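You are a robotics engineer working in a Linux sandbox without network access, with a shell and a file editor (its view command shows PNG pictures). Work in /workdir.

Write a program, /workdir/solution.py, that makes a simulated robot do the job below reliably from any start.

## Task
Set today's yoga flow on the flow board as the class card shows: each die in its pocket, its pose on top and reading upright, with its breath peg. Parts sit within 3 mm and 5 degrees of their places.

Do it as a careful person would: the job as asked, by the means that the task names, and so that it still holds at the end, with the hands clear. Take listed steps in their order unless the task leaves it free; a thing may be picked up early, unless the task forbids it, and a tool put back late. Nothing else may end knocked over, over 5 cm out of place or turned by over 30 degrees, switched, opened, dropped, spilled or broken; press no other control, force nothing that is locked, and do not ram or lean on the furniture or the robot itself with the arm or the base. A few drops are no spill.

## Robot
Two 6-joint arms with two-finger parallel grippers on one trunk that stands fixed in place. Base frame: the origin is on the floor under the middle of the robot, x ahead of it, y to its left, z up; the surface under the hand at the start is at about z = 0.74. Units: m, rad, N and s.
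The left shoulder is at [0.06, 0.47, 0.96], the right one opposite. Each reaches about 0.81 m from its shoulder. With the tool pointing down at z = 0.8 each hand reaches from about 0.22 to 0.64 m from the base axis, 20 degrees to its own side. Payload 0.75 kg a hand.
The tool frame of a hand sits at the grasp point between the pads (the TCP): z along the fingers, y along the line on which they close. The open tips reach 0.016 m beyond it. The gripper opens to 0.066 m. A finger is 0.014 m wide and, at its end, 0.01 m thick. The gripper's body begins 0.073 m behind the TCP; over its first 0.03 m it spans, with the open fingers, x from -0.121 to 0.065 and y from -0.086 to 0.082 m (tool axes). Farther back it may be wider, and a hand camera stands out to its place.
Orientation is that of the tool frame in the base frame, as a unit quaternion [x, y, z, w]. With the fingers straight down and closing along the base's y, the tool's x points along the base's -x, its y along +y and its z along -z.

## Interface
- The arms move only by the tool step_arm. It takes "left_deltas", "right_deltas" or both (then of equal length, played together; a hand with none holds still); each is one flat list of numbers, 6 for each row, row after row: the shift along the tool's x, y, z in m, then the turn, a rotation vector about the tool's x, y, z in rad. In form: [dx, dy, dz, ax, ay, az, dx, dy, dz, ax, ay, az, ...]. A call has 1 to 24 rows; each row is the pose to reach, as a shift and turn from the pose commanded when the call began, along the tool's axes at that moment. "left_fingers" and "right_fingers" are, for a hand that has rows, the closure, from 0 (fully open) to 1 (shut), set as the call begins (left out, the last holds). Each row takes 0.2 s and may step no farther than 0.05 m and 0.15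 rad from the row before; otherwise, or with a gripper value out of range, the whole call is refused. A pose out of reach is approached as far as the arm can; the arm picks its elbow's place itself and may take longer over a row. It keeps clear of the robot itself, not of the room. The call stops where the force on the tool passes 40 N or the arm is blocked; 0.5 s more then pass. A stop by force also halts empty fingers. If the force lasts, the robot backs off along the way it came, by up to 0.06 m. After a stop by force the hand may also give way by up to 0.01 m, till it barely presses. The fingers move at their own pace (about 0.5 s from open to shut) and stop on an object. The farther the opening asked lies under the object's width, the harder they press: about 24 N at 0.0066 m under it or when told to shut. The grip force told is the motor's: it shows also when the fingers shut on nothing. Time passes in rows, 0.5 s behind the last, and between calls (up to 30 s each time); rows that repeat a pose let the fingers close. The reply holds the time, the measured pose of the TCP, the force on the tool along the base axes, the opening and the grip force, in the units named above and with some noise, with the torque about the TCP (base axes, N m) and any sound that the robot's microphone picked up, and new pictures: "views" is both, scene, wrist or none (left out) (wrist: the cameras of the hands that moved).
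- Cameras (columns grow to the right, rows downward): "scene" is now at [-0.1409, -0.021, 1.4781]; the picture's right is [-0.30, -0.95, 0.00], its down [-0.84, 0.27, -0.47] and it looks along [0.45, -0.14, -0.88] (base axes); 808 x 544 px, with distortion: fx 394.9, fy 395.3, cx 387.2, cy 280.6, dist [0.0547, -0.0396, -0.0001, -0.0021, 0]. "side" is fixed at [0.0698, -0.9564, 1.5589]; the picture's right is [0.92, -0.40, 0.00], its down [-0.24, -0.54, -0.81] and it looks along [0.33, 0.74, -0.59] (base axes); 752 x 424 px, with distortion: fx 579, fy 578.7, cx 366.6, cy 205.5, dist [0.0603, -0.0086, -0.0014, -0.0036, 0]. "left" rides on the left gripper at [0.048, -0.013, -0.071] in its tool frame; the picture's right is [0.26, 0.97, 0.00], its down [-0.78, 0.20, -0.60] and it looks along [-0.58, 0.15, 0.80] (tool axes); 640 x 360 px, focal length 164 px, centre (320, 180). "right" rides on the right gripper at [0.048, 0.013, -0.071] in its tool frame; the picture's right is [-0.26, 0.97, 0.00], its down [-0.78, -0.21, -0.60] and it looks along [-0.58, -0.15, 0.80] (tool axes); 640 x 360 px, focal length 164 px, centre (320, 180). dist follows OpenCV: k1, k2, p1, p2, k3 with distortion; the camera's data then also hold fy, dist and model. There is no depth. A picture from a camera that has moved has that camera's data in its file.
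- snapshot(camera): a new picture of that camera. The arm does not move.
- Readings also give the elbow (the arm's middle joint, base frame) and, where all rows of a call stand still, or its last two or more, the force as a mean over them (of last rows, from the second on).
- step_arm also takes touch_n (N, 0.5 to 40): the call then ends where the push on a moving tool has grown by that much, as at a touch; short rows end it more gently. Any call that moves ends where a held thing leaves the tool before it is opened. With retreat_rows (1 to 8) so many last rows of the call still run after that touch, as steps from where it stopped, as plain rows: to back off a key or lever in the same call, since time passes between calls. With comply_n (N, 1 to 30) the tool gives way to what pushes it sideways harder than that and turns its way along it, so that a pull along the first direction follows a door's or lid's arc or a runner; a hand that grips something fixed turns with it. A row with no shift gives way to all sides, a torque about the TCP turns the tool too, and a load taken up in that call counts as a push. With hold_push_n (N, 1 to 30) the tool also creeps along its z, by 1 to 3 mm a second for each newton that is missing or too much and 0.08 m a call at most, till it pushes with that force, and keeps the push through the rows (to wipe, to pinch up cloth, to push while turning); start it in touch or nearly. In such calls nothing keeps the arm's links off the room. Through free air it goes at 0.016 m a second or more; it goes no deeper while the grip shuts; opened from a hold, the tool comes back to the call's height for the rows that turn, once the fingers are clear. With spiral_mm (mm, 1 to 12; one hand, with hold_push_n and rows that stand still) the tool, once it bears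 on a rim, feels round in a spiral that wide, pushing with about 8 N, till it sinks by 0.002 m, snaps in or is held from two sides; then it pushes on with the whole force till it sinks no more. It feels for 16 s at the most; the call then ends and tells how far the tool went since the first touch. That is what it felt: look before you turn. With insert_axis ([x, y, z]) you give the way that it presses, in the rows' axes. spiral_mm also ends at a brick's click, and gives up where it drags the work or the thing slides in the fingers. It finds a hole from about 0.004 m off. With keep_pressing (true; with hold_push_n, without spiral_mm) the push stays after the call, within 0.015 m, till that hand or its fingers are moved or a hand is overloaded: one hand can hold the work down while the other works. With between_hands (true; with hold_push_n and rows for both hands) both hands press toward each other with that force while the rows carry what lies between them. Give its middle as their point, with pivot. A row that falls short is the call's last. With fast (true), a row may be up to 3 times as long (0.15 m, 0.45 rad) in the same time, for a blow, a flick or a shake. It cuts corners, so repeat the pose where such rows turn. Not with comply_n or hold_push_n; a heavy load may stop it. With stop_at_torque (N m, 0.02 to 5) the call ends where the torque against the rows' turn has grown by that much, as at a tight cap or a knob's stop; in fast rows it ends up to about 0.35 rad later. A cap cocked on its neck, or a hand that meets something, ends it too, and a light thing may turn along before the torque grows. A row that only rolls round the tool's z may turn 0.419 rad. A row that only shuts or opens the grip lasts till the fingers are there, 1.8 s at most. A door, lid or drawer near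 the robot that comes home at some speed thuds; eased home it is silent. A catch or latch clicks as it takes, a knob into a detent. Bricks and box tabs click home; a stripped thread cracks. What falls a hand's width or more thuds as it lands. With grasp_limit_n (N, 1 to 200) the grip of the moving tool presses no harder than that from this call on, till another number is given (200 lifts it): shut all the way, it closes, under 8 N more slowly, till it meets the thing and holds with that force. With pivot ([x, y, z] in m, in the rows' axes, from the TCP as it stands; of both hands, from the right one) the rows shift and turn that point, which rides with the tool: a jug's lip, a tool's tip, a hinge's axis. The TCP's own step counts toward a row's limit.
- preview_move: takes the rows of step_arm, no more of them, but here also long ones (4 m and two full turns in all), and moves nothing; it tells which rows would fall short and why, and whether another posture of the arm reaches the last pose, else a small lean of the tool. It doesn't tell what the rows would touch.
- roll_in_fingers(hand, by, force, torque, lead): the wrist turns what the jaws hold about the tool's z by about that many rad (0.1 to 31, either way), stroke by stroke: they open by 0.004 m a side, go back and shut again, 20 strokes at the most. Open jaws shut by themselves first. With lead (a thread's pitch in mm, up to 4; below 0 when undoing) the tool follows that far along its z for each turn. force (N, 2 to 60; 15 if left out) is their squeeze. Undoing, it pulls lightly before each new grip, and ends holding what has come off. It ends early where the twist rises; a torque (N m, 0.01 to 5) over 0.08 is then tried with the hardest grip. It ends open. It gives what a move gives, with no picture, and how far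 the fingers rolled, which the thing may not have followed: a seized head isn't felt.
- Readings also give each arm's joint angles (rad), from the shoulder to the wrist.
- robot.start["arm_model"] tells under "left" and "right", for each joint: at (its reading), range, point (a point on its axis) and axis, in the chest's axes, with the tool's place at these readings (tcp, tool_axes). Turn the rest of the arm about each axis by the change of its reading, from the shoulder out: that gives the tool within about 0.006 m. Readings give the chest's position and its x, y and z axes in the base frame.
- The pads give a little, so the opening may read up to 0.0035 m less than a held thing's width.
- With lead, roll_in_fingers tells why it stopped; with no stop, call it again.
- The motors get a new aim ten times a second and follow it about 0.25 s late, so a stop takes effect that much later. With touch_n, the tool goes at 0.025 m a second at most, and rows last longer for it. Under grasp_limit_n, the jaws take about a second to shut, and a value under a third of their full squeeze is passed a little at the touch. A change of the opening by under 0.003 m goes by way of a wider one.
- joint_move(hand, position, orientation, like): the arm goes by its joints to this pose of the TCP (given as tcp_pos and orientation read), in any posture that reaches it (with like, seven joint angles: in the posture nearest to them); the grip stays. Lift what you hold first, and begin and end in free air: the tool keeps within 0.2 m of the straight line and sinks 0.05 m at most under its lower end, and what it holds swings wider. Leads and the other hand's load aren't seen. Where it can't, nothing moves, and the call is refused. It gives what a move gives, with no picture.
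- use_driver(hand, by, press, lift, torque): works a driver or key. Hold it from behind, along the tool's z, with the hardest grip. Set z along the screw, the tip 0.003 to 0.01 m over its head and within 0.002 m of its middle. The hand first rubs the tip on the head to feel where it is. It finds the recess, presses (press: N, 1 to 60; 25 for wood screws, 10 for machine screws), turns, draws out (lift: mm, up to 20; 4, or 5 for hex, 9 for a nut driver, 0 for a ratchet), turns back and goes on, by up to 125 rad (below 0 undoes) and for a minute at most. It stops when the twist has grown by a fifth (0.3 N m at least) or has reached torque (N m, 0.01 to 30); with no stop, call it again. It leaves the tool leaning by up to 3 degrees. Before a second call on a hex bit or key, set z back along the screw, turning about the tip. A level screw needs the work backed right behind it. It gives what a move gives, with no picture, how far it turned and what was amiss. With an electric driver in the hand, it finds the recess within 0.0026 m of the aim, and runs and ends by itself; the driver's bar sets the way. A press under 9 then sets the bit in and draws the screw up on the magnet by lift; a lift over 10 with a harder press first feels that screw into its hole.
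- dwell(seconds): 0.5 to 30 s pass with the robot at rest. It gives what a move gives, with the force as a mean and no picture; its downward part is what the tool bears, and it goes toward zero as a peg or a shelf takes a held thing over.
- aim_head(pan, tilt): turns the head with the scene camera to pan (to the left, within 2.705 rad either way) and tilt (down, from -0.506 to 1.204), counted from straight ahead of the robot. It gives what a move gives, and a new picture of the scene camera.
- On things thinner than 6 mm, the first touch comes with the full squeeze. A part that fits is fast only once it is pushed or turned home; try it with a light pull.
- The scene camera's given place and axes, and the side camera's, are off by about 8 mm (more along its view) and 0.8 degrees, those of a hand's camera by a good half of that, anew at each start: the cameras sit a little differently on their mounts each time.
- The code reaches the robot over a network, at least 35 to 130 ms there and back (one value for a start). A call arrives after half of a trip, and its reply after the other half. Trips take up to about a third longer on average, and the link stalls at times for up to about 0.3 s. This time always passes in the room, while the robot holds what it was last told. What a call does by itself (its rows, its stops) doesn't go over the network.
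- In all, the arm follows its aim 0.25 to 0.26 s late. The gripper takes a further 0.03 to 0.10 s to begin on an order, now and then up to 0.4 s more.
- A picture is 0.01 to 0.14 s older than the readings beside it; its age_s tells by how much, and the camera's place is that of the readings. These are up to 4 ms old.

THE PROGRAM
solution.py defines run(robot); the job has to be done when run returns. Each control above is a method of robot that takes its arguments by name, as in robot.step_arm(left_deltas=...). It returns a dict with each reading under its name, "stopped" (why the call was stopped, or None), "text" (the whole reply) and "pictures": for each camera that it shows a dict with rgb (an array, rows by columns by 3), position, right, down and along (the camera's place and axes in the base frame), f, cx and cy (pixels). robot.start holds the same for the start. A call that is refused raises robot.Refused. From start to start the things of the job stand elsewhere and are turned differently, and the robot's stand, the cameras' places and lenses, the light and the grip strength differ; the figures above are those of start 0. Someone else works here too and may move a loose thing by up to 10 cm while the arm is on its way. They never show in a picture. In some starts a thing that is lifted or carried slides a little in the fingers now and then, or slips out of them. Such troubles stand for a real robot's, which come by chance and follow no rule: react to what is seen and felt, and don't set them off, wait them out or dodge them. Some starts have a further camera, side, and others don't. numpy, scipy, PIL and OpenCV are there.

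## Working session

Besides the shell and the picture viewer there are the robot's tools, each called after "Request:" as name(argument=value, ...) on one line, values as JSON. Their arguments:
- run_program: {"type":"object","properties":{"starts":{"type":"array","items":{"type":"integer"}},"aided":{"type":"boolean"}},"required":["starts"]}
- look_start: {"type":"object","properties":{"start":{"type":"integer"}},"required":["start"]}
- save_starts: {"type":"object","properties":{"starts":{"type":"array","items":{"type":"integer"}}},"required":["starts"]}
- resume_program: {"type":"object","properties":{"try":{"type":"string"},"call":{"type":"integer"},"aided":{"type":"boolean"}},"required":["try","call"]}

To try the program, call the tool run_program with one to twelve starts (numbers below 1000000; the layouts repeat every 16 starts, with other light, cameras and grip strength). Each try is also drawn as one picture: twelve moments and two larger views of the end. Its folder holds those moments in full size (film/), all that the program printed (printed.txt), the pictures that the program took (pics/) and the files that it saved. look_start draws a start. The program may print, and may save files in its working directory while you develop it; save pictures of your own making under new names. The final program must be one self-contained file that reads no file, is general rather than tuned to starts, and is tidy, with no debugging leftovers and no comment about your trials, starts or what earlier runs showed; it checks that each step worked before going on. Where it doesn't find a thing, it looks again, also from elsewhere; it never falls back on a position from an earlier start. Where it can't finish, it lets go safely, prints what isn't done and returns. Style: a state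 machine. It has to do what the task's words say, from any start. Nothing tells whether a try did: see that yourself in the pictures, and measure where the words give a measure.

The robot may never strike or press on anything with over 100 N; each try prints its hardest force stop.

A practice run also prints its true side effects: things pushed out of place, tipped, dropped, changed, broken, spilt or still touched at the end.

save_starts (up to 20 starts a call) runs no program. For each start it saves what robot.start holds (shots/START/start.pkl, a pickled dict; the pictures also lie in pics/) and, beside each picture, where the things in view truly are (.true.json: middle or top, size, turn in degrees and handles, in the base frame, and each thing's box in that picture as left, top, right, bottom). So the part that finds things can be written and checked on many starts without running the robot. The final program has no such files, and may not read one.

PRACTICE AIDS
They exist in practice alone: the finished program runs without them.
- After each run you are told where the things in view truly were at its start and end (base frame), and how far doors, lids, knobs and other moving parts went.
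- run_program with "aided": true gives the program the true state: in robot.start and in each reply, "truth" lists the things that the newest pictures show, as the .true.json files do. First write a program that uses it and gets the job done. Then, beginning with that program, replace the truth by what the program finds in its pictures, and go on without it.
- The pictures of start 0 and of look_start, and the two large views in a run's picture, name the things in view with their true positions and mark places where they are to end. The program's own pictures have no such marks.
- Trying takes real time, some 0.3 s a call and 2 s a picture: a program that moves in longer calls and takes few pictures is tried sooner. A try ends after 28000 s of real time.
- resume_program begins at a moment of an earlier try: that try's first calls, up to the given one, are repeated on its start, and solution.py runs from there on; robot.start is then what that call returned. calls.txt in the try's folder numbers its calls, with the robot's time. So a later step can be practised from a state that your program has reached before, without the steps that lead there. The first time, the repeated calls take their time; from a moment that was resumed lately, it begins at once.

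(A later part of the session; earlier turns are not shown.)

```bash
cd /workdir; cat src/vis.py src/survey.py
```

```text
# ---------------------------------------------------------------- pictures and model fitting

def camera_mount(hand):
    """Nominal pose of a hand's camera in the tool frame."""
    s = SIDE[hand]
    axes = np.array([[-s * 0.2567, 0.9665, 0], [-0.7754, -s * 0.2060, -0.5970], [-0.5770, -s * 0.1533, 0.8022]]).T
    return pose(rot(rotvec(axes)), [0.048, s * 0.0128, -0.071])


def picture_pose(picture):
    axes = np.c_[picture["right"], picture["down"], picture["along"]]
    return pose(rot(rotvec(axes)), picture["position"])


def sample(image, uv):
    flat = np.clip(uv, -1e4, 1e4).reshape(-1, 1, 2).astype(np.float32)
    if not len(flat):
        return np.zeros(uv.shape[:-1] + image.shape[2:], np.float32)
    parts = [cv2.remap(image, part, None, cv2.INTER_LINEAR, borderMode=cv2.BORDER_REPLICATE)
             for part in np.array_split(flat, len(flat) // 30000 + 1)]
    return np.concatenate(parts).reshape(uv.shape[:-1] + image.shape[2:])


def finger_points(shape, width, side):
    """Points given as (x, distance outward from the tip's face, z) in mm, placed on one finger."""
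    return (np.asarray(shape) * 1e-3 + [0, width / 2, 0]) * [1, side, 1]


class View:
    """One picture as a pinhole camera at pose T; `blocked` marks what the fingers hide."""

    def __init__(self, picture, T, gain=1.0):
        rgb = np.ascontiguousarray(picture["rgb"])
        self.f = np.array([picture["f"], picture.get("fy", picture["f"])], float)
        self.c = np.array([picture["cx"], picture["cy"]], float)
        if picture.get("dist") is not None:
            K = np.array([[self.f[0], 0, self.c[0]], [0, self.f[1], self.c[1]], [0, 0, 1]])
            rgb = cv2.undistort(rgb, K, np.asarray(picture["dist"], float))
        self.rgb = cv2.GaussianBlur(rgb.astype(np.float32), (0, 0), 0.6) * np.float32(gain)
        self.T = T
        self.blocked = np.zeros(rgb.shape[:2], np.uint8)
        self.maps = {}

    def pixels(self, Y):
        return Y[..., :2] / np.maximum(Y[..., 2:], 1e-3) * self.f + self.c

    def project(self, X):
        return self.pixels(apply(inv(self.T), X))

    def on_plane(self, uv, z):
        """Where the rays through these pixels meet the level plane at height z."""
        rays = np.concatenate([(uv - self.c) / self.f, np.ones(np.shape(uv)[:-1] + (1,))], -1) @ self.T[:3, :3].T
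        return self.T[:3, 3] + rays * ((z - self.T[2, 3]) / np.minimum(rays[..., 2:], -1e-3))

    def draw(self, mask, Y):
        """Fills the outline of the convex body with corners Y (camera frame) into the mask."""
        Y = Y[Y[:, 2] > 0.004]
        if len(Y) > 2:
            hull = cv2.convexHull(np.clip(self.pixels(Y), -4000, 4000).astype(np.float32))
            cv2.fillConvexPoly(mask, np.round(hull * 4).astype(np.int32), 1, shift=2)
        return mask

    def block_fingers(self, mount, width):
        for side in (-1, 1):
            for piece in FINGER_PIECES:
                self.draw(self.blocked, apply(inv(mount), finger_points(piece, width, side)))
        self.blocked = cv2.dilate(self.blocked, np.ones((3, 3), np.uint8))

    def clear(self, uv, mask=None):
        """Which pixels lie in the picture and are not hidden."""
        mask = self.blocked if mask is None else mask
        h, w = mask.shape
        u, v = np.round(np.clip(np.moveaxis(uv, -1, 0), -9, 9999)).astype(int)
        return (u > 0) & (u < w - 1) & (v > 0) & (v < h - 1) & (mask[np.clip(v, 0, h - 1), np.clip(u, 0, w - 1)] == 0)

    def colour(self, name):
        """How much each pixel looks like that material, from 0 to 1."""
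        if name not in self.maps:
            if "hsv" not in self.maps:
                self.maps["hsv"] = cv2.cvtColor(cv2.GaussianBlur(self.rgb, (0, 0), 0.5), cv2.COLOR_RGB2HSV)
            self.maps[name] = likeness(self.maps["hsv"], name)
            if name in BREATHS:
                wood = self.colour("wood")
                self.maps[name] = with_blurred_rim(self.maps[name], wood if name == "orange" else 1 - wood)
        return self.maps[name]


def ramp(x, low, high):
    return np.clip((x - low) / (high - low + 1e-12), 0, 1)


def likeness(hsv, name):
    hue, sat, value = hsv[..., 0], hsv[..., 1], hsv[..., 2]
    if name == "black":
        return ramp(value, 0.72 * GREY, 0.5 * GREY) * ramp(sat, 0.6, 0.45)
    if name == "grey":
        return ramp(sat, 0.24, 0.14) * ramp(value, 0.25 * GREY, 0.45 * GREY)
    centre, spread, pale, deep = COLOURS[name]
    off = np.abs((hue - centre + 180) % 360 - 180)
    if name == "orange":
        sat = sat - np.interp(value / GREY, (0.4, 1.2, 2.0), (0.92, 0.7, 0.53)) + 0.02 * np.clip(29 - hue, -6, 4)
    return ramp(off, spread + 4, spread - 2) * ramp(sat, pale, deep) * ramp(value, 0.12 * GREY, 0.25 * GREY)


def with_blurred_rim(own, blend):
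    """Blur makes the rim of an orange patch look like wood, and that of a blue one on wood grey; such a rim is thin."""
    rim = cv2.morphologyEx(blend * (own < 0.5), cv2.MORPH_TOPHAT, np.ones((5, 5), np.uint8))
    return np.maximum(own, rim * cv2.dilate(own, np.ones((3, 3), np.uint8)))


def image_normals(view, T, X, along, toward):
    """Pixels of edge points X and the picture's unit normals of the edges, on the side of `toward`."""
    Y = apply(T, X)
    uv = view.pixels(Y)
    t = unit(view.pixels(Y + 1e-4 * along @ T[:3, :3].T) - uv)
    n = np.c_[-t[:, 1], t[:, 0]]
    n *= np.sign(((view.pixels(Y + 1e-4 * toward @ T[:3, :3].T) - uv) * n).sum(1))[:, None]
    return uv, n, Y[:, 2] > 0.012


def scan_lines(uv, n, reach):
    steps = np.arange(-reach - 2, reach + 2.01, 0.5)
    return steps, uv[:, None] + steps[None, :, None] * n[:, None]


def strongest(steps, strength, reach):
    """Sub-pixel place and height of the best peak of each scan line, near peaks preferred."""
    offsets = steps[1:-1]
    weighted = strength * (np.abs(offsets) <= reach + 0.01) * (1 - 0.3 * (offsets / reach) ** 2)
    i = np.clip(weighted.argmax(1), 1, len(offsets) - 2)
    rows = np.arange(len(i))
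    a, b, c = strength[rows, i - 1], strength[rows, i], strength[rows, i + 1]
    shift = 0.25 * (a - c) / np.minimum(a - 2 * b + c, -1e-9)
    return offsets[i] + np.clip(shift, -0.5, 0.5), b * (np.abs(shift) < 0.5) * (weighted.max(1) > 0)


def bright_edges(view, T, X, along, bright, reach, mask, least=0.035):
    """Matches edge points to steps in brightness that rise toward `bright`."""
    uv, n, ahead = image_normals(view, T, X, along, bright)
    steps, lines = scan_lines(uv, n, reach)
    seen = ahead & view.clear(uv, mask)
    level = sample(view.rgb, lines)[..., :2].mean(-1)
    free = view.clear(lines, mask)
    rise = (level[:, 2:] - level[:, :-2]) / (level.max(1, keepdims=True) + 10) * (free[:, 2:] & free[:, :-2])
    offset, height = strongest(steps, rise, reach)
    return X[seen], (uv + offset[:, None] * n)[seen], n[seen], ramp(height, least * 0.6, least * 2)[seen]


def colour_edges(view, T, X, along, outward, reach, mask, name):
    """Matches outline points to the places where the material `name` ends."""
    uv, n, ahead = image_normals(view, T, X, along, outward)
    steps, lines = scan_lines(uv, n, reach)
    seen = ahead & view.clear(uv, mask) & view.clear(uv + 1.5 * n, mask)
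    rgb = sample(view.rgb, lines)
    member = view.colour(name)
    ends = sample(member, lines[:, 1:-1] - 1.75 * n[:, None]) - sample(member, lines[:, 1:-1] + 1.75 * n[:, None])
    change = rgb[:, 2:] - rgb[:, :-2]
    if name != "black":
        change = change - 0.7 * change.mean(-1, keepdims=True)
    free = view.clear(lines, mask)
    strength = np.linalg.norm(change, axis=-1) * ramp(ends, 0.1, 0.45) * (free[:, 2:] & free[:, :-2])
    offset, height = strongest(steps, strength, reach)
    return X[seen], (uv + offset[:, None] * n)[seen], n[seen], ramp(height, 0.01 * GREY, 0.04 * GREY)[seen]


def any_edges(view, T, X, along, outward, reach, mask):
    """Matches outline points to any change of colour or brightness."""
    uv, n, ahead = image_normals(view, T, X, along, outward)
    steps, lines = scan_lines(uv, n, reach)
    seen = ahead & view.clear(uv, mask)
    rgb, free = sample(view.rgb, lines), view.clear(lines, mask)
    change = np.linalg.norm(rgb[:, 2:] - rgb[:, :-2], axis=-1) / (rgb.max((1, 2))[:, None] + 10)
    offset, height = strongest(steps, change * (free[:, 2:] & free[:, :-2]), reach)
    return X[seen], (uv + offset[:, None] * n)[seen], n[seen], ramp(height, 0.04, 0.14)[seen]


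def joined(*matches):
    return [np.concatenate(part) for part in zip(*matches)]


def weighted(match, factor):
    return match[:3] + (match[3] * factor,)


def belief(shift, turn, axes=np.eye(3)):
    """Information matrix of a pose from its spreads (m, rad) along the given axes."""
    A = np.kron(np.eye(2), axes)
    return A @ np.diag(1 / np.r_[np.broadcast_to(shift, 3), np.broadcast_to(turn, 3)] ** 2) @ A.T


class Fit:
    """A model's pose in the camera frame, with how well the picture bore it out."""

    def __init__(self, T, support, count, information):
        self.T, self.support, self.count, self.information = T, support, count, information


def fit_pose(view, T, match, reaches, prior, pivot, expected=None):
    """Robust least squares on the matches; `prior` ties the pose to `expected`, turning about `pivot`."""
    expected = T if expected is None else expected
    centre = pose(p=pivot)
    fit = Fit(T, 0.0, 0, prior)
    for reach in reaches:
        X, uv, n, w = match(T, reach)
        if len(X) < 6:
            return Fit(T, 0.0, 0, prior)
        scale = max(0.5, reach / 4)
        for _ in range(4):
            Y = apply(T, X)
            r = ((view.pixels(Y) - uv) * n).sum(1)
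            g = n * view.f / Y[:, 2:]
            g = np.c_[g, -(g * Y[:, :2]).sum(1) / Y[:, 2]]
            J = np.c_[g, np.cross(Y - pivot, g)]
            weight = w / (1 + (r / scale) ** 2) ** 2 / (2 * scale) ** 2
            H = J.T @ (J * weight[:, None]) + prior
            e = untwist(inv(centre) @ T @ inv(expected) @ centre)
            T = centre @ twist(-np.linalg.solve(H, J.T @ (weight * r) + prior @ e)) @ inv(centre) @ T
        good = (np.abs(r) < 0.9) & (w > 0.02)
        fit = Fit(T, good.mean(), int(good.sum()), H)
    return fit


def fit_mount(view, hand, width):
    """Pose of the camera in the tool frame, from the outline of the finger tips."""
    X, along, outward = [], [], []
    for side in (-1, 1):
        for a, b, count, first, last in FINGER_OUTLINE:
            a, b = finger_points([a, b], width, side)
            X.append(a + (b - a) * np.linspace(first, last, count)[:, None])
            along.append(np.tile(unit(b - a), (count, 1)))
            outward.append(-side * np.cross(along[-1], X[-1] - camera_mount(hand)[:3, 3]))
    X, along, outward = np.concatenate(X), np.concatenate(along), unit(np.concatenate(outward))
    T = inv(camera_mount(hand))
    _, n, _ = image_normals(view, T, X, along, outward)
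    shifts = grid(*[np.linspace(-0.012, 0.012, 21)] * 3)
    uv = view.pixels(apply(T, X) + shifts[:, None])
    level = np.log(view.rgb.mean(2) + 12)
    score = np.clip(sample(level, uv + 2 * n) - sample(level, uv - 2 * n), -0.5, 0.7).mean(1)
    T = pose(p=shifts[score.argmax()]) @ T
    fit = fit_pose(view, T, lambda T, reach: bright_edges(view, T, X, along, outward, reach, view.blocked),
                   (3, 2, 2), belief(0.01, 0.002), apply(T, TIP))
    return inv(fit.T), fit.support


# ---------------------------------------------------------------- outlines of the things

def box_creases(half, spacing):
    """Points on a box's twelve edges, with the normals of the two faces that meet there."""
    rows = []
    for k in range(3):
        i, j = (k + 1) % 3, (k + 2) % 3
        count = max(2, int(2 * half[k] / spacing))
        for t in (np.arange(count) + 0.5) / count * 2 - 1:
            for si, sj in ((1, 1), (1, -1), (-1, 1), (-1, -1)):
                a, b = si * np.eye(3)[i], sj * np.eye(3)[j]
                rows.append([(a + b + t * np.eye(3)[k]) * half, a, b])
    return np.moveaxis(np.array(rows), 1, 0)


def rounded_outline(creases, radius, eye):
    """The part of the creases, rounded with that radius, that forms the outline seen from `eye`."""
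    X, a, b = creases
    along = np.cross(a, b)
    n = unit(np.cross(along, X - eye))
    n *= np.sign((n * (a + b)).sum(1))[:, None]
    keep = ((n * a).sum(1) >= 0) & ((n * b).sum(1) >= 0)
    return (X + radius * n)[keep], along[keep], n[keep]


def board_rims():
    """Points on the rims of the pockets and holes, with the direction away from the opening."""
    rows = []
    for slot in range(SLOTS):
        for angle in np.arange(4) * np.pi / 2:
            for t in np.linspace(-0.85, 0.85, 10):
                rows.append([pocket_point(slot) + rz(angle) @ [POCKET_HALF, t * POCKET_HALF, 0], rz(angle)[:, 0], [0] * 3])
        for angle in np.arange(16) * np.pi / 8:
            rows.append([hole_point(slot) + HOLE_RADIUS * rz(angle)[:, 0], rz(angle)[:, 0], [1] * 3])
    X, away, hole = np.moveaxis(np.array(rows, float), 1, 0)
    return X, away, hole[:, 0] > 0


def pocket_point(slot):
    return np.array([(slot - 2.5) * PITCH, POCKET_V, 0])


def hole_point(slot):
    return np.array([(slot - 2.5) * PITCH, HOLE_V, 0])


BOARD_RIMS = board_rims()
BOARD_CREASES = box_creases(BOARD_HALF - BOARD_ROUND, 0.007)
BOARD_CREASES[0] -= [0, 0, BOARD_HALF[2]]


def board_matches(view, mask):
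    """The board's frame lies in the middle of its top, x from slot 1 to 6 and y toward the numbers."""
    def match(T, reach):
        eye = inv(T)[:3, 3]
        X, away, hole = BOARD_RIMS
        overhung = ((eye - X) * away).sum(1) > 0.03 * eye[2]
        along = np.cross(away, UP)
        return joined(
            bright_edges(view, T, X[overhung], along[overhung], away[overhung], reach, mask),
            weighted(bright_edges(view, T, *(part[hole & ~overhung] for part in (X, along, away)), reach, mask), 0.4),
            weighted(colour_edges(view, T, *rounded_outline(BOARD_CREASES, BOARD_ROUND, eye), reach, mask, "wood"), 0.5))
    return match


# ---------------------------------------------------------------- the table from above

def table_gain(view):
    """Gains of the colour channels that make the bare table neutral grey."""
    uv = view.project(grid(np.arange(0.3, 0.62, 0.01), np.arange(-0.3, 0.38, 0.01), [TABLE]))
    rgb = sample(view.rgb, uv[view.clear(uv)]) + 1
    plain = (np.abs(rgb / rgb.sum(1, keepdims=True) - 1 / 3).max(1) < 0.07) & (rgb.mean(1) > 45)
    return GREY / np.median(rgb[plain] if plain.sum() > 20 else rgb, 0)


def top_view(view, picture, z):
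    """A grid of level points at height z over the work area, and the picture's values there."""
    xs, ys = (np.arange(low - 0.05, high + 0.1, 0.005) for low, high in WORK_AREA.T)
    points = grid(xs, ys, [z]).reshape(len(xs), len(ys), 3)
    uv = view.project(points)
    return points, sample(picture, uv) * view.clear(uv)


def corners_of(half):
    """Corners of a box whose frame lies in the middle of its top."""
    return grid((-half[0], half[0]), (-half[1], half[1]), (-2 * half[2], 0))


def slab_guess(view, wood, half):
    """Where a slab of this size shows best as wood with none round it: score and pose of its top."""
    points, plan = top_view(view, wood, TABLE + 2 * half[2])
    steps = np.arange(-50, 51) * 0.005
    best = (-1.0, None)
    for yaw in np.arange(60) * np.pi / 60:
        outside = (np.abs(grid(steps, steps) @ rz(yaw)[:2, :2]) - half[:2]).max(1).reshape(len(steps), -1)
        inside, ring = outside < 0, (outside > 0.002) & (outside < 0.03)
        _, score, _, (j, i) = cv2.minMaxLoc(cv2.filter2D(plan, -1, inside / inside.sum() - ring / ring.sum(), borderType=0))
        if score > best[0]:
            best = (score, pose(rz(yaw), points[i, j]))
    return best


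def find_board(view, lean):
    """The fit of the board, for each way round that it may lie, the better first; `lean` is the doubt of the camera."""
    score, W = slab_guess(view, view.colour("wood"), BOARD_HALF)
    if score < 0.35:
        return []
    fits = []
    for turn in (0, np.pi):
        T = inv(view.T) @ W @ pose(rz(turn))
        prior = resting_belief(view, (0.02, 0.02, lean), (lean, lean, 0.1))
        fits.append(fit_pose(view, T, board_matches(view, view.blocked), (5, 4, 3, 2, 2), prior, T[:3, 3]))
    return sorted(fits, key=lambda fit: -fit.count)


def find_woodwork(view, known):
    """The peg holder's pose (or None) and the outlines of any other wooden things, given the corners of the known things."""
    hidden = np.zeros_like(view.blocked)
    for corners in known:
        view.draw(hidden, apply(inv(view.T), corners))
    wood = view.colour("wood") * (1 - view.colour("orange")) * (cv2.dilate(hidden, np.ones((5, 5), np.uint8)) == 0)
    score, holder = slab_guess(view, wood, HOLDER_HALF)
    if score > 0.55:
        creases = box_creases(HOLDER_HALF - BOARD_ROUND, 0.005)
        creases[0] -= HOLDER_HALF[2] * UP
        T = inv(view.T) @ holder

        def match(T, reach):
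            return colour_edges(view, T, *rounded_outline(creases, BOARD_ROUND, inv(T)[:3, 3]), reach, hidden, "wood")
        holder = view.T @ fit_pose(view, T, match, (5, 3, 2), resting_belief(view, (0.02, 0.02, 0.001), (0.003, 0.003, 0.1)), T[:3, 3]).T
        wood = wood * (view.draw(np.zeros_like(hidden), apply(inv(view.T) @ holder, corners_of(HOLDER_HALF * 1.1))) == 0)
    points, plan = top_view(view, wood, TABLE + 0.01)
    solid = cv2.morphologyEx(((plan > 0.5) & (points[..., 0] > 0.28)).astype(np.uint8), cv2.MORPH_CLOSE, np.ones((3, 3), np.uint8))
    count, labels, stats, _ = cv2.connectedComponentsWithStats(cv2.morphologyEx(solid, cv2.MORPH_OPEN, np.ones((5, 5), np.uint8)))
    return holder if score > 0.55 else None, [points[labels == k] for k in range(1, count) if stats[k, cv2.CC_STAT_AREA] > 40]


def free_spots(view):
    """Places with plenty of bare table round them, the roomiest first."""
    level = view.rgb.mean(-1) / GREY
    points, plan = top_view(view, view.colour("grey") * ((level > 0.55) & (level < 1.5)), TABLE)
    room = cv2.distanceTransform(cv2.medianBlur((plan > 0.5).astype(np.uint8), 3), cv2.DIST_L2, 5) * 0.005
    room *= (points[..., 0] > 0.28) & (points[..., 0] < 0.5) & (points[..., 1] > -0.33) & (points[..., 1] < 0.42)
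    spots = []
    while room.max() > 0.04 and len(spots) < 9:
        spots.append(points[np.unravel_index(room.argmax(), room.shape)])
        room *= np.linalg.norm(points - spots[-1], axis=-1) > 0.07
    return spots


# ---------------------------------------------------------------- the class card

def dot_row(view):
    """The six breath dots from left to right, as places and colours, or None."""
    height = TABLE + CARD_DOTS * np.cos(CARD_LEAN)
    dots = []
    for colour in BREATHS:
        _, _, stats, middles = cv2.connectedComponentsWithStats(solid_patches(view, colour))
        for area, p in zip(stats[1:, cv2.CC_STAT_AREA], view.on_plane(middles[1:], height)):
            if 0.02 < np.sqrt(area) * apply(inv(view.T), p)[2] / view.f[0] < 0.045:
                dots.append((p, colour))
    places = np.array([p for p, _ in dots])
    for first in places:
        for last in places:
            if abs(np.linalg.norm(last - first) - (SLOTS - 1) * CARD_PITCH) < 0.025 and first[1] > last[1]:
                misses = np.linalg.norm(np.linspace(first, last, SLOTS)[:, None] - places, axis=-1)
                if misses.min(1).max() < 0.008:
                    return [dots[k] for k in misses.argmin(1)]
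    return None


def read_card(view):
    """The card's pose (x to the right, y up its face from its foot) and for each slot the die, its face and the breath."""
    dots = dot_row(view)
    if dots is None:
        return None, None
    places = np.array([p for p, _ in dots])
    card = pose(rz(heading(places[-1] - places[0])) @ rx(np.pi / 2 - CARD_LEAN), places.mean(0)) @ pose(p=(0, -CARD_DOTS, 0))
    shifts = grid(*[np.linspace(-0.006, 0.006, 9)] * 2, [0])
    flow = []
    for place, breath in dots:
        cells = np.c_[FACE_CELLS * CARD_SCALE + [0, CARD_TILES - CARD_DOTS], np.zeros(len(FACE_CELLS))] + shifts[:, None]
        uv = view.project(place + cells @ card[:3, :3].T)
        colour = max(DICE, key=lambda colour: sample(view.colour(colour), uv).mean())
        level = normalised(ink_level(sample(view.rgb, uv), colour))
        scores = [(level @ normalised(printed(name, FACE_CELLS, 0.0015))).max() for name in DICE[colour]]
        if max(scores) < 0.55:
            return None, None
        flow.append((colour, FACE_POSE.index(int(np.argmax(scores))), breath))
    return (card, flow) if len({colour for colour, _, _ in flow}) == SLOTS else (None, None)
```

```bash
cd /workdir; cat src/arm.py src/plan.py; cat dev.py runlog.py state.py pics.py mk.sh
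```

```text
# ---------------------------------------------------------------- one arm

def motor_lead(hand, q):
    """How far each motor's aim must lead its joint: the sag under the arm's weight, and the play from friction."""
    s = SIDE[hand]
    A = rz(s * q[0])
    F = A @ ry(q[1] + q[2])
    G = F @ rz(s * q[3])
    R = G @ ry(q[4])
    axes = np.array([s * UP, A[:, 1], A[:, 1], s * F[:, 2], G[:, 1], s * R[:, 2]])
    levers = axes @ np.cross([(A @ ry(q[1] + BEND))[:, 2], F[:, 2], R[:, 2]], UP).T
    sag = (levers * SAG).sum(1)
    return sag, PLAY + PLAY_BY_LOAD * np.abs(sag)


def between(A, B, t):
    return pose(A[:3, :3] @ rot(t * rotvec(A[:3, :3].T @ B[:3, :3])), (1 - t) * A[:3, 3] + t * B[:3, 3])


def gap(A, B):
    """Distance and angle between two poses."""
    return np.linalg.norm(A[:3, 3] - B[:3, 3]), np.linalg.norm(rotvec(A[:3, :3].T @ B[:3, :3]))


def close(A, B, distance, angle):
    return bool(np.less(gap(A, B), (distance, angle)).all())


def moved(T, shift):
    return pose(p=shift) @ T


class Setback(Exception):
    """A step did not work out as planned."""


class Arm:
    """An arm's readings and command, with a learnt model of where its tool and camera truly are."""

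    def __init__(self, robot, hand):
        self.robot, self.hand = robot, hand
        self.offsets, self.doubt = np.zeros(15), np.diag(OFFSET_SPREAD ** 2)
        self.lessons = 0
        self.note(robot.start)
        view = View(robot.start["pictures"][hand], None)
        self.mount = fit_mount(view, hand, FULL_OPENING)[0]
        view.T = self.T @ self.mount
        view.block_fingers(self.mount, FULL_OPENING)
        self.gain = table_gain(view)
        self.aim = self.q + motor_lead(hand, self.q)[0]

    def note(self, reply):
        h = self.hand
        q = ik(h, pose(Rotation.from_quat(reply[h + "_orientation"]).as_matrix(), reply[h + "_tcp_pos"]))
        self.q = np.delete(reply[h + "_joint angles"], 2) if q is None else q
        self.width, self.stopped = reply[h + "_width"], reply.get("stopped")
        self.holding = self.width > 0.006 and reply[h + "_gripper_force"] > 5
        self.reply = reply

    def placed(self, q, offsets=None):
        x = self.offsets if offsets is None else offsets
        return moved(fk(self.hand, q + x[:6]) @ twist(x[9:]), x[6:9])

    def joints(self, T):
        x = self.offsets
        q = ik(self.hand, moved(T, -x[6:9]) @ inv(twist(x[9:])))
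        return None if q is None else q - x[:6]

    @property
    def T(self):
        return self.placed(self.q)

    def swing(self, T):
        """A long move through free air, by the joints."""
        q = self.joints(T)
        sag, play = motor_lead(self.hand, q)
        aim = q + sag + play * np.sign(q - self.q)
        goal = fk(self.hand, aim)
        self.note(self.robot.joint_move(hand=self.hand, position=goal[:3, 3].tolist(), like=np.insert(aim, 2, 0).tolist(),
                                        orientation=Rotation.from_matrix(goal[:3, :3]).as_quat().tolist()))
        self.aim = aim

    def send(self, aims, opening=None, **options):
        """Plays these motor aims as rows."""
        for first in range(0, len(aims), 24):
            part, origin = aims[first:first + 24], inv(fk(self.hand, self.aim))
            order = {self.hand + "_deltas": np.concatenate([untwist(origin @ fk(self.hand, a)) for a in part]).tolist()}
            if opening is not None:
                order[self.hand + "_fingers"] = float(np.clip(1 - opening / FULL_OPENING, 0, 1))
            self.note(self.robot.step_arm(views="none", **order, **options))
            self.aim = part[-1]
            if self.stopped:
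                raise Setback(f"the {self.hand} arm stopped: {self.stopped}")

    def follow(self, path, **options):
        """Moves through these joint angles, each motor leading its joint by its sag and play."""
        last, aims = self.q, []
        lead = self.aim - self.q - motor_lead(self.hand, self.q)[0]
        for q in path:
            sag, play = motor_lead(self.hand, q)
            moving = np.abs(q - last) > 0.0007
            lead = np.where(moving, play * np.sign(q - last), np.clip(lead, -play, play))
            last = np.where(moving, q, last)
            aims.append(last + sag + lead)
        self.send(aims, **options)

    def glide(self, *goals, step=0.025, **options):
        """Moves the tool along straight lines."""
        path = []
        for start, goal in zip((self.T,) + goals, goals):
            distance, angle = gap(start, goal)
            count = int(max(distance / step, angle / (3.6 * step))) + 1
            path += [self.joints(between(start, goal, (k + 1) / count)) for k in range(count)]
        if any(q is None for q in path):
            raise Setback("a place is out of reach")
        self.follow(path, **options)

    def fingers(self, opening, rows=4, **options):
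        self.send([self.aim] * rows, opening, **options)

    def look(self):
        picture = self.robot.snapshot(camera=self.hand)["pictures"][self.hand]
        view = View(picture, self.T @ self.mount, self.gain)
        view.block_fingers(self.mount, self.width)
        return view

    def camera_spread(self, pivot):
        """Slopes of a seen pose by the offsets, and the covariance that is to be expected of it."""
        centre = pose(p=pivot)
        here = self.T @ self.mount @ centre
        J = np.array([untwist(inv(self.placed(self.q, self.offsets + 1e-5 * e) @ self.mount @ centre) @ here)
                      for e in np.eye(15)]).T / 1e-5
        return J, J @ self.doubt @ J.T + np.diag(SCATTER ** 2)

    def learn(self, thing, fit, pivot):
        """Kalman update of the offsets from a picture of a thing whose pose is known."""
        centre = pose(p=pivot)
        before = self.offsets
        for _ in range(2):
            miss = untwist(inv(centre) @ fit.T @ inv(thing) @ self.T @ self.mount @ centre)
            J, spread = self.camera_spread(pivot)
            gain = self.doubt @ J.T @ np.linalg.inv(spread + 4 * np.linalg.inv(fit.information))
            self.offsets = before + gain @ (miss + J @ (self.offsets - before))
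        self.lessons += 1
        self.doubt = self.doubt - gain @ J @ self.doubt + np.diag((0.01 * OFFSET_SPREAD) ** 2)


# ---------------------------------------------------------------- room for the hand

def box_points(low, high, spacing):
    """Points on the faces of a box."""
    points = grid(*[np.linspace(a, b, int(np.ceil((b - a) / spacing)) + 1) for a, b in zip(low, high)])
    return points[(np.isclose(points, low) | np.isclose(points, high)).any(1)]


def filled(corners, spacing):
    """Points that fill the convex body with these corners."""
    t = np.linspace(0, 1, 16)[:, None, None, None]
    points = np.r_[corners, (t * corners + (1 - t) * corners[:, None]).reshape(-1, 3)]
    return points[np.unique(np.round(points / spacing), axis=0, return_index=True)[1]]


@functools.lru_cache(None)
def gripper_points(hand, opening):
    """Points on the gripper, in the tool frame."""
    y = SIDE[hand] * 0.013
    boxes = HAND_BOXES + [((0.036, y - 0.015, -0.092), (0.066, y + 0.015, -0.064))]
    return np.concatenate([box_points(np.subtract(low, 0.004), np.add(high, 0.004), 0.013) for low, high in boxes] + [
        filled(finger_points(piece, opening, side), spacing) for side in (-1, 1)
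        for piece, spacing in zip(FINGER_PIECES, (0.005, 0.012, 0.012))])


class Terrain:
    """Height maps of what stands round about, grown by each of the margins. Loose parts also grow upward."""
    CELL, ORIGIN, SHAPE = 0.002, np.array([-0.1, -0.95]), (550, 950)

    def __init__(self, fixed, loose):
        self.maps = []
        for margin in RISK_BY_MARGIN:
            heights = np.full(self.SHAPE, TABLE, np.float32)
            bodies = [(corners[:, 2].max(), corners) for corners in fixed]
            bodies += [(corners[:, 2].max() + margin, corners) for corners in loose]
            for top, corners in sorted(bodies, key=lambda body: body[0]):
                outline = ((corners[:, None, :2] + margin * RING[::2, :2] - self.ORIGIN) / self.CELL).reshape(-1, 2)
                cv2.fillConvexPoly(heights, cv2.convexHull(np.round(outline[:, ::-1] * 4).astype(np.int32)), float(top), shift=2)
            self.maps.append(heights)

    def headroom(self, points):
        """Least height of the points over each map."""
        i, j = np.clip(((points[:, :2] - self.ORIGIN) / self.CELL + 0.5).astype(int), 0, np.subtract(self.SHAPE, 1)).T
        return [(points[:, 2] - heights[i, j]).min() for heights in self.maps]

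    def risk(self, points):
        return next((risk for risk, room in zip(RISK_BY_MARGIN.values(), self.headroom(points)) if room > -0.001), np.inf)


def strain(hand, q):
    """How awkward a posture is; without limit where the joints end or the hand's camera block would meet the forearm."""
    if q is None or (q > Q_HIGH).any() or (q < Q_LOW).any():
        return np.inf
    if q[4] > 1.3:
        forearm = (rz(-SIDE[hand] * q[5]) @ ry(-q[4]))[:, 2]
        if np.linalg.norm(np.cross(CAMERA_BLOCK + HAND * UP, forearm), axis=1)[CAMERA_BLOCK @ forearm < 0].min(initial=1) < 0.048:
            return np.inf
    near_ends = 0.6 * (max(q[1] - 1.1, 0) / 0.095) ** 2 + 0.4 * (max(0.8 - q[2], 0) / 0.42) ** 2 + 0.6 * max(0.6 - q[4], 0)
    return 0.05 * q[3] ** 2 + 0.01 * q[5] ** 2 + near_ends


def pose_cost(arm, G, opening, terrain):
    """The cost of bringing the tool straight down to G."""
    cost = strain(arm.hand, arm.joints(G))
    if cost < np.inf:
        cost = max(cost, strain(arm.hand, arm.joints(moved(G, HOVER * UP))))
    return cost + terrain.risk(apply(G, gripper_points(arm.hand, opening))) if cost < np.inf else cost


def joint_path(hand, stops):
    """Joint angles in even steps through the stops, each step short enough for one row."""
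    path = [stops[0]]
    for a, b in zip(stops, stops[1:]):
        poses = [fk(hand, q) for q in np.linspace(a, b, 9)]
        distance, angle = 8 * np.max([gap(A, B) for A, B in zip(poses, poses[1:])], 0)
        path.extend(np.linspace(a, b, int(np.ceil(max(distance / 0.028, angle / 0.105))) + 1)[1:])
    return path


def raised(arm, T, height):
    """Joint angles for the tool lifted to at least that height, and drawn toward the shoulder if it must be."""
    T = moved(T, max(0.0, height - T[2, 3]) * UP)
    inward = unit((SHOULDER[arm.hand] - T[:3, 3]) * [1, 1, 0])
    postures = (arm.joints(moved(T, k * 0.015 * inward)) for k in range(12))
    return next((q for q in postures if q is not None and q[2] > 0.33), None)


def route(arm, G, terrain, points):
    """The lowest way to G along which these points of the tool stay well above everything, or None."""
    def headroom(q):
        return terrain.headroom(apply(arm.placed(q), points))[0]

    goal = arm.joints(G)
    wanted = min(0.02, headroom(arm.q) - 0.003, headroom(goal) - 0.003)
    for height in (0.0, 0.84, 0.87, 0.9, 0.94, 1.0, 1.06):
        stops = [arm.q, raised(arm, arm.T, height), raised(arm, G, height), goal]
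        if all(q is not None for q in stops):
            path = joint_path(arm.hand, stops)
            if all(headroom(q) >= wanted and headroom((q + before) / 2) >= wanted and q[4] > 0.1
                   for before, q in zip(path, path[1:])):
                return path[1:]
    return None


# ---------------------------------------------------------------- series of grasps

class Kind:
    """What all dice or all pegs share. A hold is the attitude of a held part as seen from the hand's heading."""

    def __init__(self, name, sight, corners, sink, holds, spins, tilt_costs):
        self.name, self.sight, self.corners, self.sink, self.spins = name, sight, corners, sink, spins
        self.foot, self.radius = -corners[:, 2].min(), corners[:, 0].max()
        self.holds, self.widths, self.slacks, self.grip_costs, self.rest_costs = (np.array(column) for column in zip(*holds))
        self.tilts, self.tilt_costs = np.radians(list(tilt_costs)), np.array(list(tilt_costs.values()))
        marks = np.eye(3) if len(spins) == 1 else UP
        attitudes = np.round([rz(yaw) @ hold @ marks for yaw in YAWS for hold in self.holds], 2).reshape(len(YAWS) * len(holds), -1)
        self.rests = np.unique(attitudes + 0.0, axis=0, return_inverse=True)[1].reshape(len(YAWS), -1)
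        self.swings = [(h, t) + landing for h, hold in enumerate(self.holds) for t, tilt in enumerate(self.tilts)
                       for landing in self.landings(ry(tilt - np.pi) @ hold)]

    def opening(self, h):
        return min(self.widths[h] + 0.012, FULL_OPENING)

    def landings(self, R):
        """Holds and tilts in which a part with attitude R in the tool can be let go, and by what angle it then settles."""
        for t, tilt in enumerate(self.tilts):
            cosines = ((self.holds * (ry(np.pi - tilt) @ R)).sum((1, 2)) - 1) / 2
            h = int(cosines.argmax())
            angle = np.arccos(min(cosines[h], 1))
            if angle < self.slacks[h]:
                yield h, t, angle

    def grasps(self, W):
        """Holds, tilts and tool poses with which a part at pose W can be gripped."""
        frames = [(h, W[:3, :3] @ spin @ hold.T) for spin in self.spins for h, hold in enumerate(self.holds)]
        upmost = max(frame[2, 2] for _, frame in frames)
        return [(h, t, pose(frame @ ry(np.pi - tilt), W[:3, 3]) @ pose(p=-GRIP))
                for h, frame in frames if frame[2, 2] > upmost - 0.01 for t, tilt in enumerate(self.tilts)]

    def alike(self, A, B):
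        """Whether two sightings may be of a part that has not moved; a die looks much the same after half a turn."""
        spins = self.spins if len(self.spins) > 1 else (np.eye(3), rz(np.pi))
        return gap(A, B)[0] < 0.008 and min(gap(A @ pose(spin), B)[1] for spin in spins) < 0.3

    def gripped(self, H):
        """The pose in the tool that the closing fingers give a part: in their middle, and a peg square to them."""
        axis = unit(H[:3, 2] * (1, 0, 1))
        return pose(H[:3, :3] if len(self.spins) == 1 else ry(np.arctan2(axis[0], axis[2])), H[:3, 3] * (1, 0, 1))

    def resting(self, R, place):
        """The pose with attitude R in which the part touches the table at this place."""
        return pose(R, (place[0], place[1], TABLE - (self.corners @ R[2]).min()))


YAWS = np.arange(24) * np.pi / 12
DIE = Kind("die", sight_die, DIE_CORNERS, POCKET_DEPTH,
           [(turn, 0.04, 0.55, 0.0, 0.0) for turn in TURNS] + [(rz(np.pi / 4) @ turn, 0.055, 0.2, 1.5, 0.0) for turn in TURNS],
           [np.eye(3)], {-30: 0.1, -15: 0.05, 0: 0.02, 15: 0.0, 30: 0.0, 45: 0.05, 55: 0.15})
PEG = Kind("peg", sight_peg, np.r_[HEAD_CORNERS, STEM_CORNERS], -STEM_END - HEAD_HALF,
           [(ry(k * np.pi / 2), 2 * HEAD_RADIUS, 0.4 if k % 2 else 0.12, 0.0, cost) for k, cost in enumerate((1.0, 0.0, 0.5, 0.0))],
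           [rz(yaw) for yaw in YAWS], {-40: 0.4, -30: 0.3, 0: 0.2, 15: 0.05, 30: 0.0, 40: 0.1, 50: 0.3, 60: 0.5})


def settling_cost(angle):
    return 2.0 * angle ** 2


class Planner:
    """The cheapest series of grasps that brings a part to its goal, by way of free spots on the table where need be."""

    def __init__(self, arms, terrain, kind, goal, spots, shunned):
        self.arms, self.terrain, self.kind, self.goal, self.spots, self.shunned = arms, terrain, kind, goal, spots, shunned
        finish = np.full((len(arms), len(kind.holds), len(kind.tilts)), np.inf)
        for h, t, G in kind.grasps(goal):
            finish[:, h, t] = np.minimum(finish[:, h, t], [self.cost(arm, G, h) + kind.tilt_costs[t] for arm in arms])
        self.direct = self.by_swinging(finish, 0.01)
        self.held, self.parked = self.direct, None

    def cost(self, arm, G, h):
        cost = pose_cost(arm, G, self.kind.opening(h), self.terrain)
        for hand, failed in self.shunned if cost < np.inf else []:
            distance, angle = gap(G, failed)
            cost += 0.7 * (hand == arm.hand and distance < 0.02 and angle < 0.4)
        return cost

    def by_swinging(self, ends, slack):
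        """The cost to go of each hold and tilt, given that of letting go in each."""
        held = np.full_like(ends, np.inf)
        for h, t, h2, t2, angle in self.kind.swings:
            if angle < slack:
                held[:, h, t] = np.minimum(held[:, h, t], ends[:, h2, t2] + settling_cost(angle))
        return held

    def add_spots(self):
        """Lets the plan set the part down and take it anew. The axes are arm, spot, yaw, hold and tilt."""
        kind = self.kind
        if self.parked is not None or not len(self.spots):
            return
        reach = np.array([[[[self.cost(arm, tool(kind.resting(kind.holds[1], spot)[:3, 3], yaw, tilt) @ pose(p=-GRIP), 0)
                             for tilt in kind.tilts] for yaw in YAWS] for spot in self.spots] for arm in self.arms])
        reach = (reach + kind.tilt_costs)[:, :, :, None]
        for _ in range(3):
            taken = (reach + (self.held + kind.grip_costs[:, None])[:, None, None]).min((0, 4))
            best = np.stack([taken[:, kind.rests == k].min(1) for k in range(kind.rests.max() + 1)], 1)
            self.parked = reach + (best[:, kind.rests] + REGRASP_COST + kind.rest_costs)[None, ..., None]
            self.held = np.minimum(self.direct, self.by_swinging(self.parked.min((1, 2)), np.inf))

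    def pick(self, W, near=None, relieved=None):
        """The cost of the whole plan, and the arm, the tool pose and the hold of its first grasp.

        A grasp `near` to hand is preferred, and an arm that the other has just `relieved` is avoided."""
        def first(arm, G, h, t):
            handy = near is not None and arm is near[0] and gap(G, near[1])[1] < 0.2
            return self.cost(arm, G, h) + self.kind.grip_costs[h] + self.kind.tilt_costs[t] - 0.3 * handy + 4 * (arm is relieved)

        def cheapest():
            options = [(self.held[a, h, t] + first(arm, G, h, t), arm, G, h)
                       for h, t, G in self.kind.grasps(W) for a, arm in enumerate(self.arms) if self.held[a, h, t] < np.inf]
            return min(options, key=lambda option: option[0], default=(np.inf, None, None, None))

        if cheapest()[0] > REGRASP_COST + 0.3:
            self.add_spots()
        return cheapest()

    def put(self, arm, H, h):
        """Where to bring the part that the arm holds at H: its pose there (None if nowhere), and whether that is its goal."""
        kind = self.kind
        options = [(self.cost(arm, moved(W @ inv(H), 0.003 * UP), h), W, True) for W in (self.goal @ pose(spin) for spin in kind.spins)]
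        if min(cost for cost, _, _ in options) > REGRASP_COST + 0.3:
            self.add_spots()
        for h2, t, angle in kind.landings(H[:3, :3]) if self.parked is not None else []:
            R = kind.holds[h2] if angle < 0.12 else ry(np.pi - kind.tilts[t]) @ H[:3, :3]
            costs = np.minimum(self.parked[self.arms.index(arm), :, :, h2, t], 50) + settling_cost(angle)
            for index in np.argsort(costs, None)[:40 if costs.min() < 50 else None]:
                s, k = np.unravel_index(index, costs.shape)
                W = kind.resting(rz(YAWS[k]) @ R, self.spots[s])
                options.append((costs[s, k] + 0.5 * self.cost(arm, W @ inv(H), h), W, False))
        cost, W, final = min(options, key=lambda option: option[0])
        return W if cost < np.inf else None, final


def filling_order(arms, terrain, board, places):
    """Tables by the set of filled places (a bit each) and the next place: what filling it costs, and what it costs the rest."""
    count = len(places)
    sets = np.arange(2 ** count)
    members = (sets[:, None] >> np.arange(count)) & 1
    ways = []
    for place in places:
        kind = place.kind
        costs = [(pose_cost(arm, G, kind.opening(h), terrain) + kind.tilt_costs[t] + kind.grip_costs[h], arm, G, h)
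                 for h, t, G in kind.grasps(board @ place.P) for arm in arms]
        ways.append([(cost, apply(G, gripper_points(arm.hand, kind.opening(h)))) for cost, arm, G, h in costs if cost < np.inf])
    risks = [np.zeros((len(options), count)) for options in ways]
    for j, other in enumerate(places):
        obstacle = Terrain([], [apply(board @ other.P, other.kind.corners)])
        for i, options in enumerate(ways):
            risks[i][:, j] = [min(obstacle.risk(points), 10) for _, points in options]
    step = np.zeros((len(sets), count))
    for i, options in enumerate(ways):
        step[:, i] = np.min([cost + (members * row).max(1) for (cost, _), row in zip(options, risks[i])] + [np.full(len(sets), 10)], 0)
    is_die = np.array([place.kind is DIE for place in places])
    total = step + 0.25 * np.outer(~members[:, is_die].all(1), ~is_die) + np.where(members, np.inf, 0)
    to_go = np.zeros(len(sets))
    for filled_set in sets[-2::-1]:
        total[filled_set] += to_go[filled_set | 1 << np.arange(count)]
        to_go[filled_set] = total[filled_set].min()
    return step, total - to_go[:, None]
import pickle,json,glob,sys,time
from mont import mont
import os
for _m in ['head','ink','geo','vis','see','survey','arm','plan','job']:
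    if os.path.exists(f'src/{_m}.py'): exec(compile(open(f'src/{_m}.py').read(),f'src/{_m}.py','exec'))
np.set_printoptions(precision=1,suppress=True,linewidth=200,sign=' ')
def rd(r,h): return pose(Rotation.from_quat(r[h+'_orientation']).as_matrix(), r[h+'_tcp_pos'])
def canvas(view,z=2): return cv2.resize(np.clip(view.rgb[...,::-1],0,255).astype(np.uint8),None,fx=z,fy=z,interpolation=cv2.INTER_CUBIC)
def dots(im,uv,col,z=2,r=1):
    for u in uv:
        if np.abs(u).max()<3000: cv2.circle(im,(int((u[0]+.5)*z*8-4),int((u[1]+.5)*z*8-4)),r*8,col,-1,shift=3)
def looks(runs,tags=None):
    """yield (run, tag, hand, View, state, truth) for logged wrist looks"""
    for run in runs:
        L=pickle.load(open(run+'/log.pkl','rb')); pic=None
        for tag,n,k,r in L:
            if n=='snapshot': pic=r
            if n=='state' and (tags is None or tag in tags):
                h=k['hand']; v=View(pic['pictures'][h],k['T']@k['mount'],k['gain']); v.block_fingers(k['mount'],k['width'])
                yield run,tag,h,v,k,pic.get('truth')
def surveys(runs):
    for run in runs:
        L=pickle.load(open(run+'/log.pkl','rb'))
        for tag,n,k,r in L:
            if n=='aim_head': yield run,r['pictures']['scene'],r.get('truth')
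def layout(s):
    out={}
    for f in sorted(glob.glob(f'shots/{s%16}/pics/*.true.json')):
        d=json.load(open(f))
        for t in (d if isinstance(d,list) else d['things']): out[(t['name'],tuple(t['centre']))]=t
    return list(out.values())
from runlog import load,picture
def cases(pattern,test=lambda c:True):
    for run in sorted(glob.glob('runs/'+pattern)):
        L=load(run)
        for c in pickle.load(open(run+'/cases.pkl','rb')):
            c['run']=run
            if test(c):
                v=View(picture(L,c['n']),c['T']@c['mount'],c['gain']); v.block_fingers(c['mount'],c['width']); yield c,v
import pickle,glob,cv2,numpy as np
def load(run):
    """log entries with picture file names filled in: [(n,name,kwargs,reply)]"""
    run=glob.glob('runs/'+run)[0] if not run.startswith('runs/') else run
    L=pickle.load(open(run+'/log.pkl','rb'))
    files=sorted(glob.glob(run+'/pics/*.png'),key=lambda f:int(f.split('/')[-1].split('_')[0]))
    files=[f for f in files if not f.split('/')[-1].startswith('000_')]
    i=0
    for n,name,k,r in L:
        if isinstance(r,str): continue
        for c,p in r['pictures'].items():
            if name=='start': p['file']=f'{run}/pics/000_{c}.png'
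            else:
                assert files[i].endswith(c+'.png'),(n,name,files[i]); p['file']=files[i]; i+=1
    return L
def withrgb(p):
    p=dict(p); p['rgb']=cv2.imread(p['file'])[...,::-1].copy(); return p
def picture(L,n):
    for m,name,k,r in L:
        if m==n and not isinstance(r,str) and r['pictures']: return withrgb(next(iter(r['pictures'].values())))
class Replay:
    class Refused(Exception): pass
    def __init__(s,run,last=10**9):
        s.L=load(run); s.i=1; s.last=last; s.start=s.fill(s.L[0][3]); s.n=0
    def fill(s,r):
        r=dict(r); r['pictures']={c:withrgb(p) for c,p in r['pictures'].items()}; return r
    def __getattr__(s,name):
        def f(**k):
            if s.i>=len(s.L) or s.n>=s.last: raise StopIteration
            n,nm,kk,r=s.L[s.i]; s.i+=1
            assert nm==name,(n,nm,name)
            if isinstance(r,str): raise s.Refused(r)
            s.n=n; return s.fill(r)
        return f
# state.at(run, n, G): the Job of that run after call n, rebuilt with the classes in namespace G (dev's globals)
import pickle,os,io,contextlib,numpy as np
from runlog import Replay
def plain(run,n):
    f=f'v/state_{run}_{n}.pkl'
    if not os.path.exists(f):
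        src=open(f'runs/{run}/solution.py').read(); ns={}; exec(src,ns)
        spy=ns['Spy'](Replay(run,n)); j=ns['Job'](spy)
        with contextlib.redirect_stdout(io.StringIO()), contextlib.suppress(StopIteration,RuntimeError): j.run()
        d=dict(arms=[{k:v for k,v in vars(a).items() if k not in('robot',)} for a in j.arms],
               loose=[(p.kind.name,p.colour,p.W) for p in j.loose],places=[(p.kind.name,p.colour,p.P,p.name,p.filled) for p in j.places],
               part=j.loose.index(j.part) if j.part in j.loose else None,place=j.places.index(j.place) if j.place else None,arm=j.arms.index(j.arm) if j.arm else None,
               rest={k:getattr(j,k) for k in 'lens gain board card holder woodwork spots G H hold'.split()})
        pickle.dump(d,open(f,'wb'))
    return pickle.load(open(f,'rb'))
def at(run,n,G):
    d=plain(run,n); K={'die':G['DIE'],'peg':G['PEG']}
    class R: start=Replay(run).start
    j=G['Job'](R)
    for a,v in zip(j.arms,d['arms']): vars(a).update(v)
    vars(j).update(d['rest']); j.loose=[G['Part'](K[k],c,W) for k,c,W in d['loose']]
    for k,c,P,name,f in d['places']: j.places.append(G['Place'](K[k],c,P,name)); j.places[-1].filled=f
    j.part=None if d['part'] is None else j.loose[d['part']]; j.place=None if d['place'] is None else j.places[d['place']]; j.arm=None if d['arm'] is None else j.arms[d['arm']]
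    return j
import sys,glob,cv2
from mont import mont
from runlog import *
L=load(sys.argv[1]); ims=[]
for n in sys.argv[4:]:
    im=picture(L,int(n))['rgb'][...,::-1].copy()
    if im.shape[1]!=640: im=cv2.resize(im[100:370,130:610],(640,360),interpolation=cv2.INTER_CUBIC)
    cv2.putText(im,n,(5,20),0,.7,(0,255,255),2); ims.append(im)
mont(ims,int(sys.argv[2]),'v/a.png',float(sys.argv[3]))
#!/bin/bash
# ./mk.sh -> final build; ./mk.sh dev -> with trace
S="src/head.py src/ink.py src/geo.py src/vis.py src/see.py src/survey.py src/arm.py src/plan.py src/job.py"
if [ "$1" = dev ]; then cat $S exp/trace.py $2 > solution.py; else cat $S > solution.py; fi
python3 -m py_compile solution.py
```

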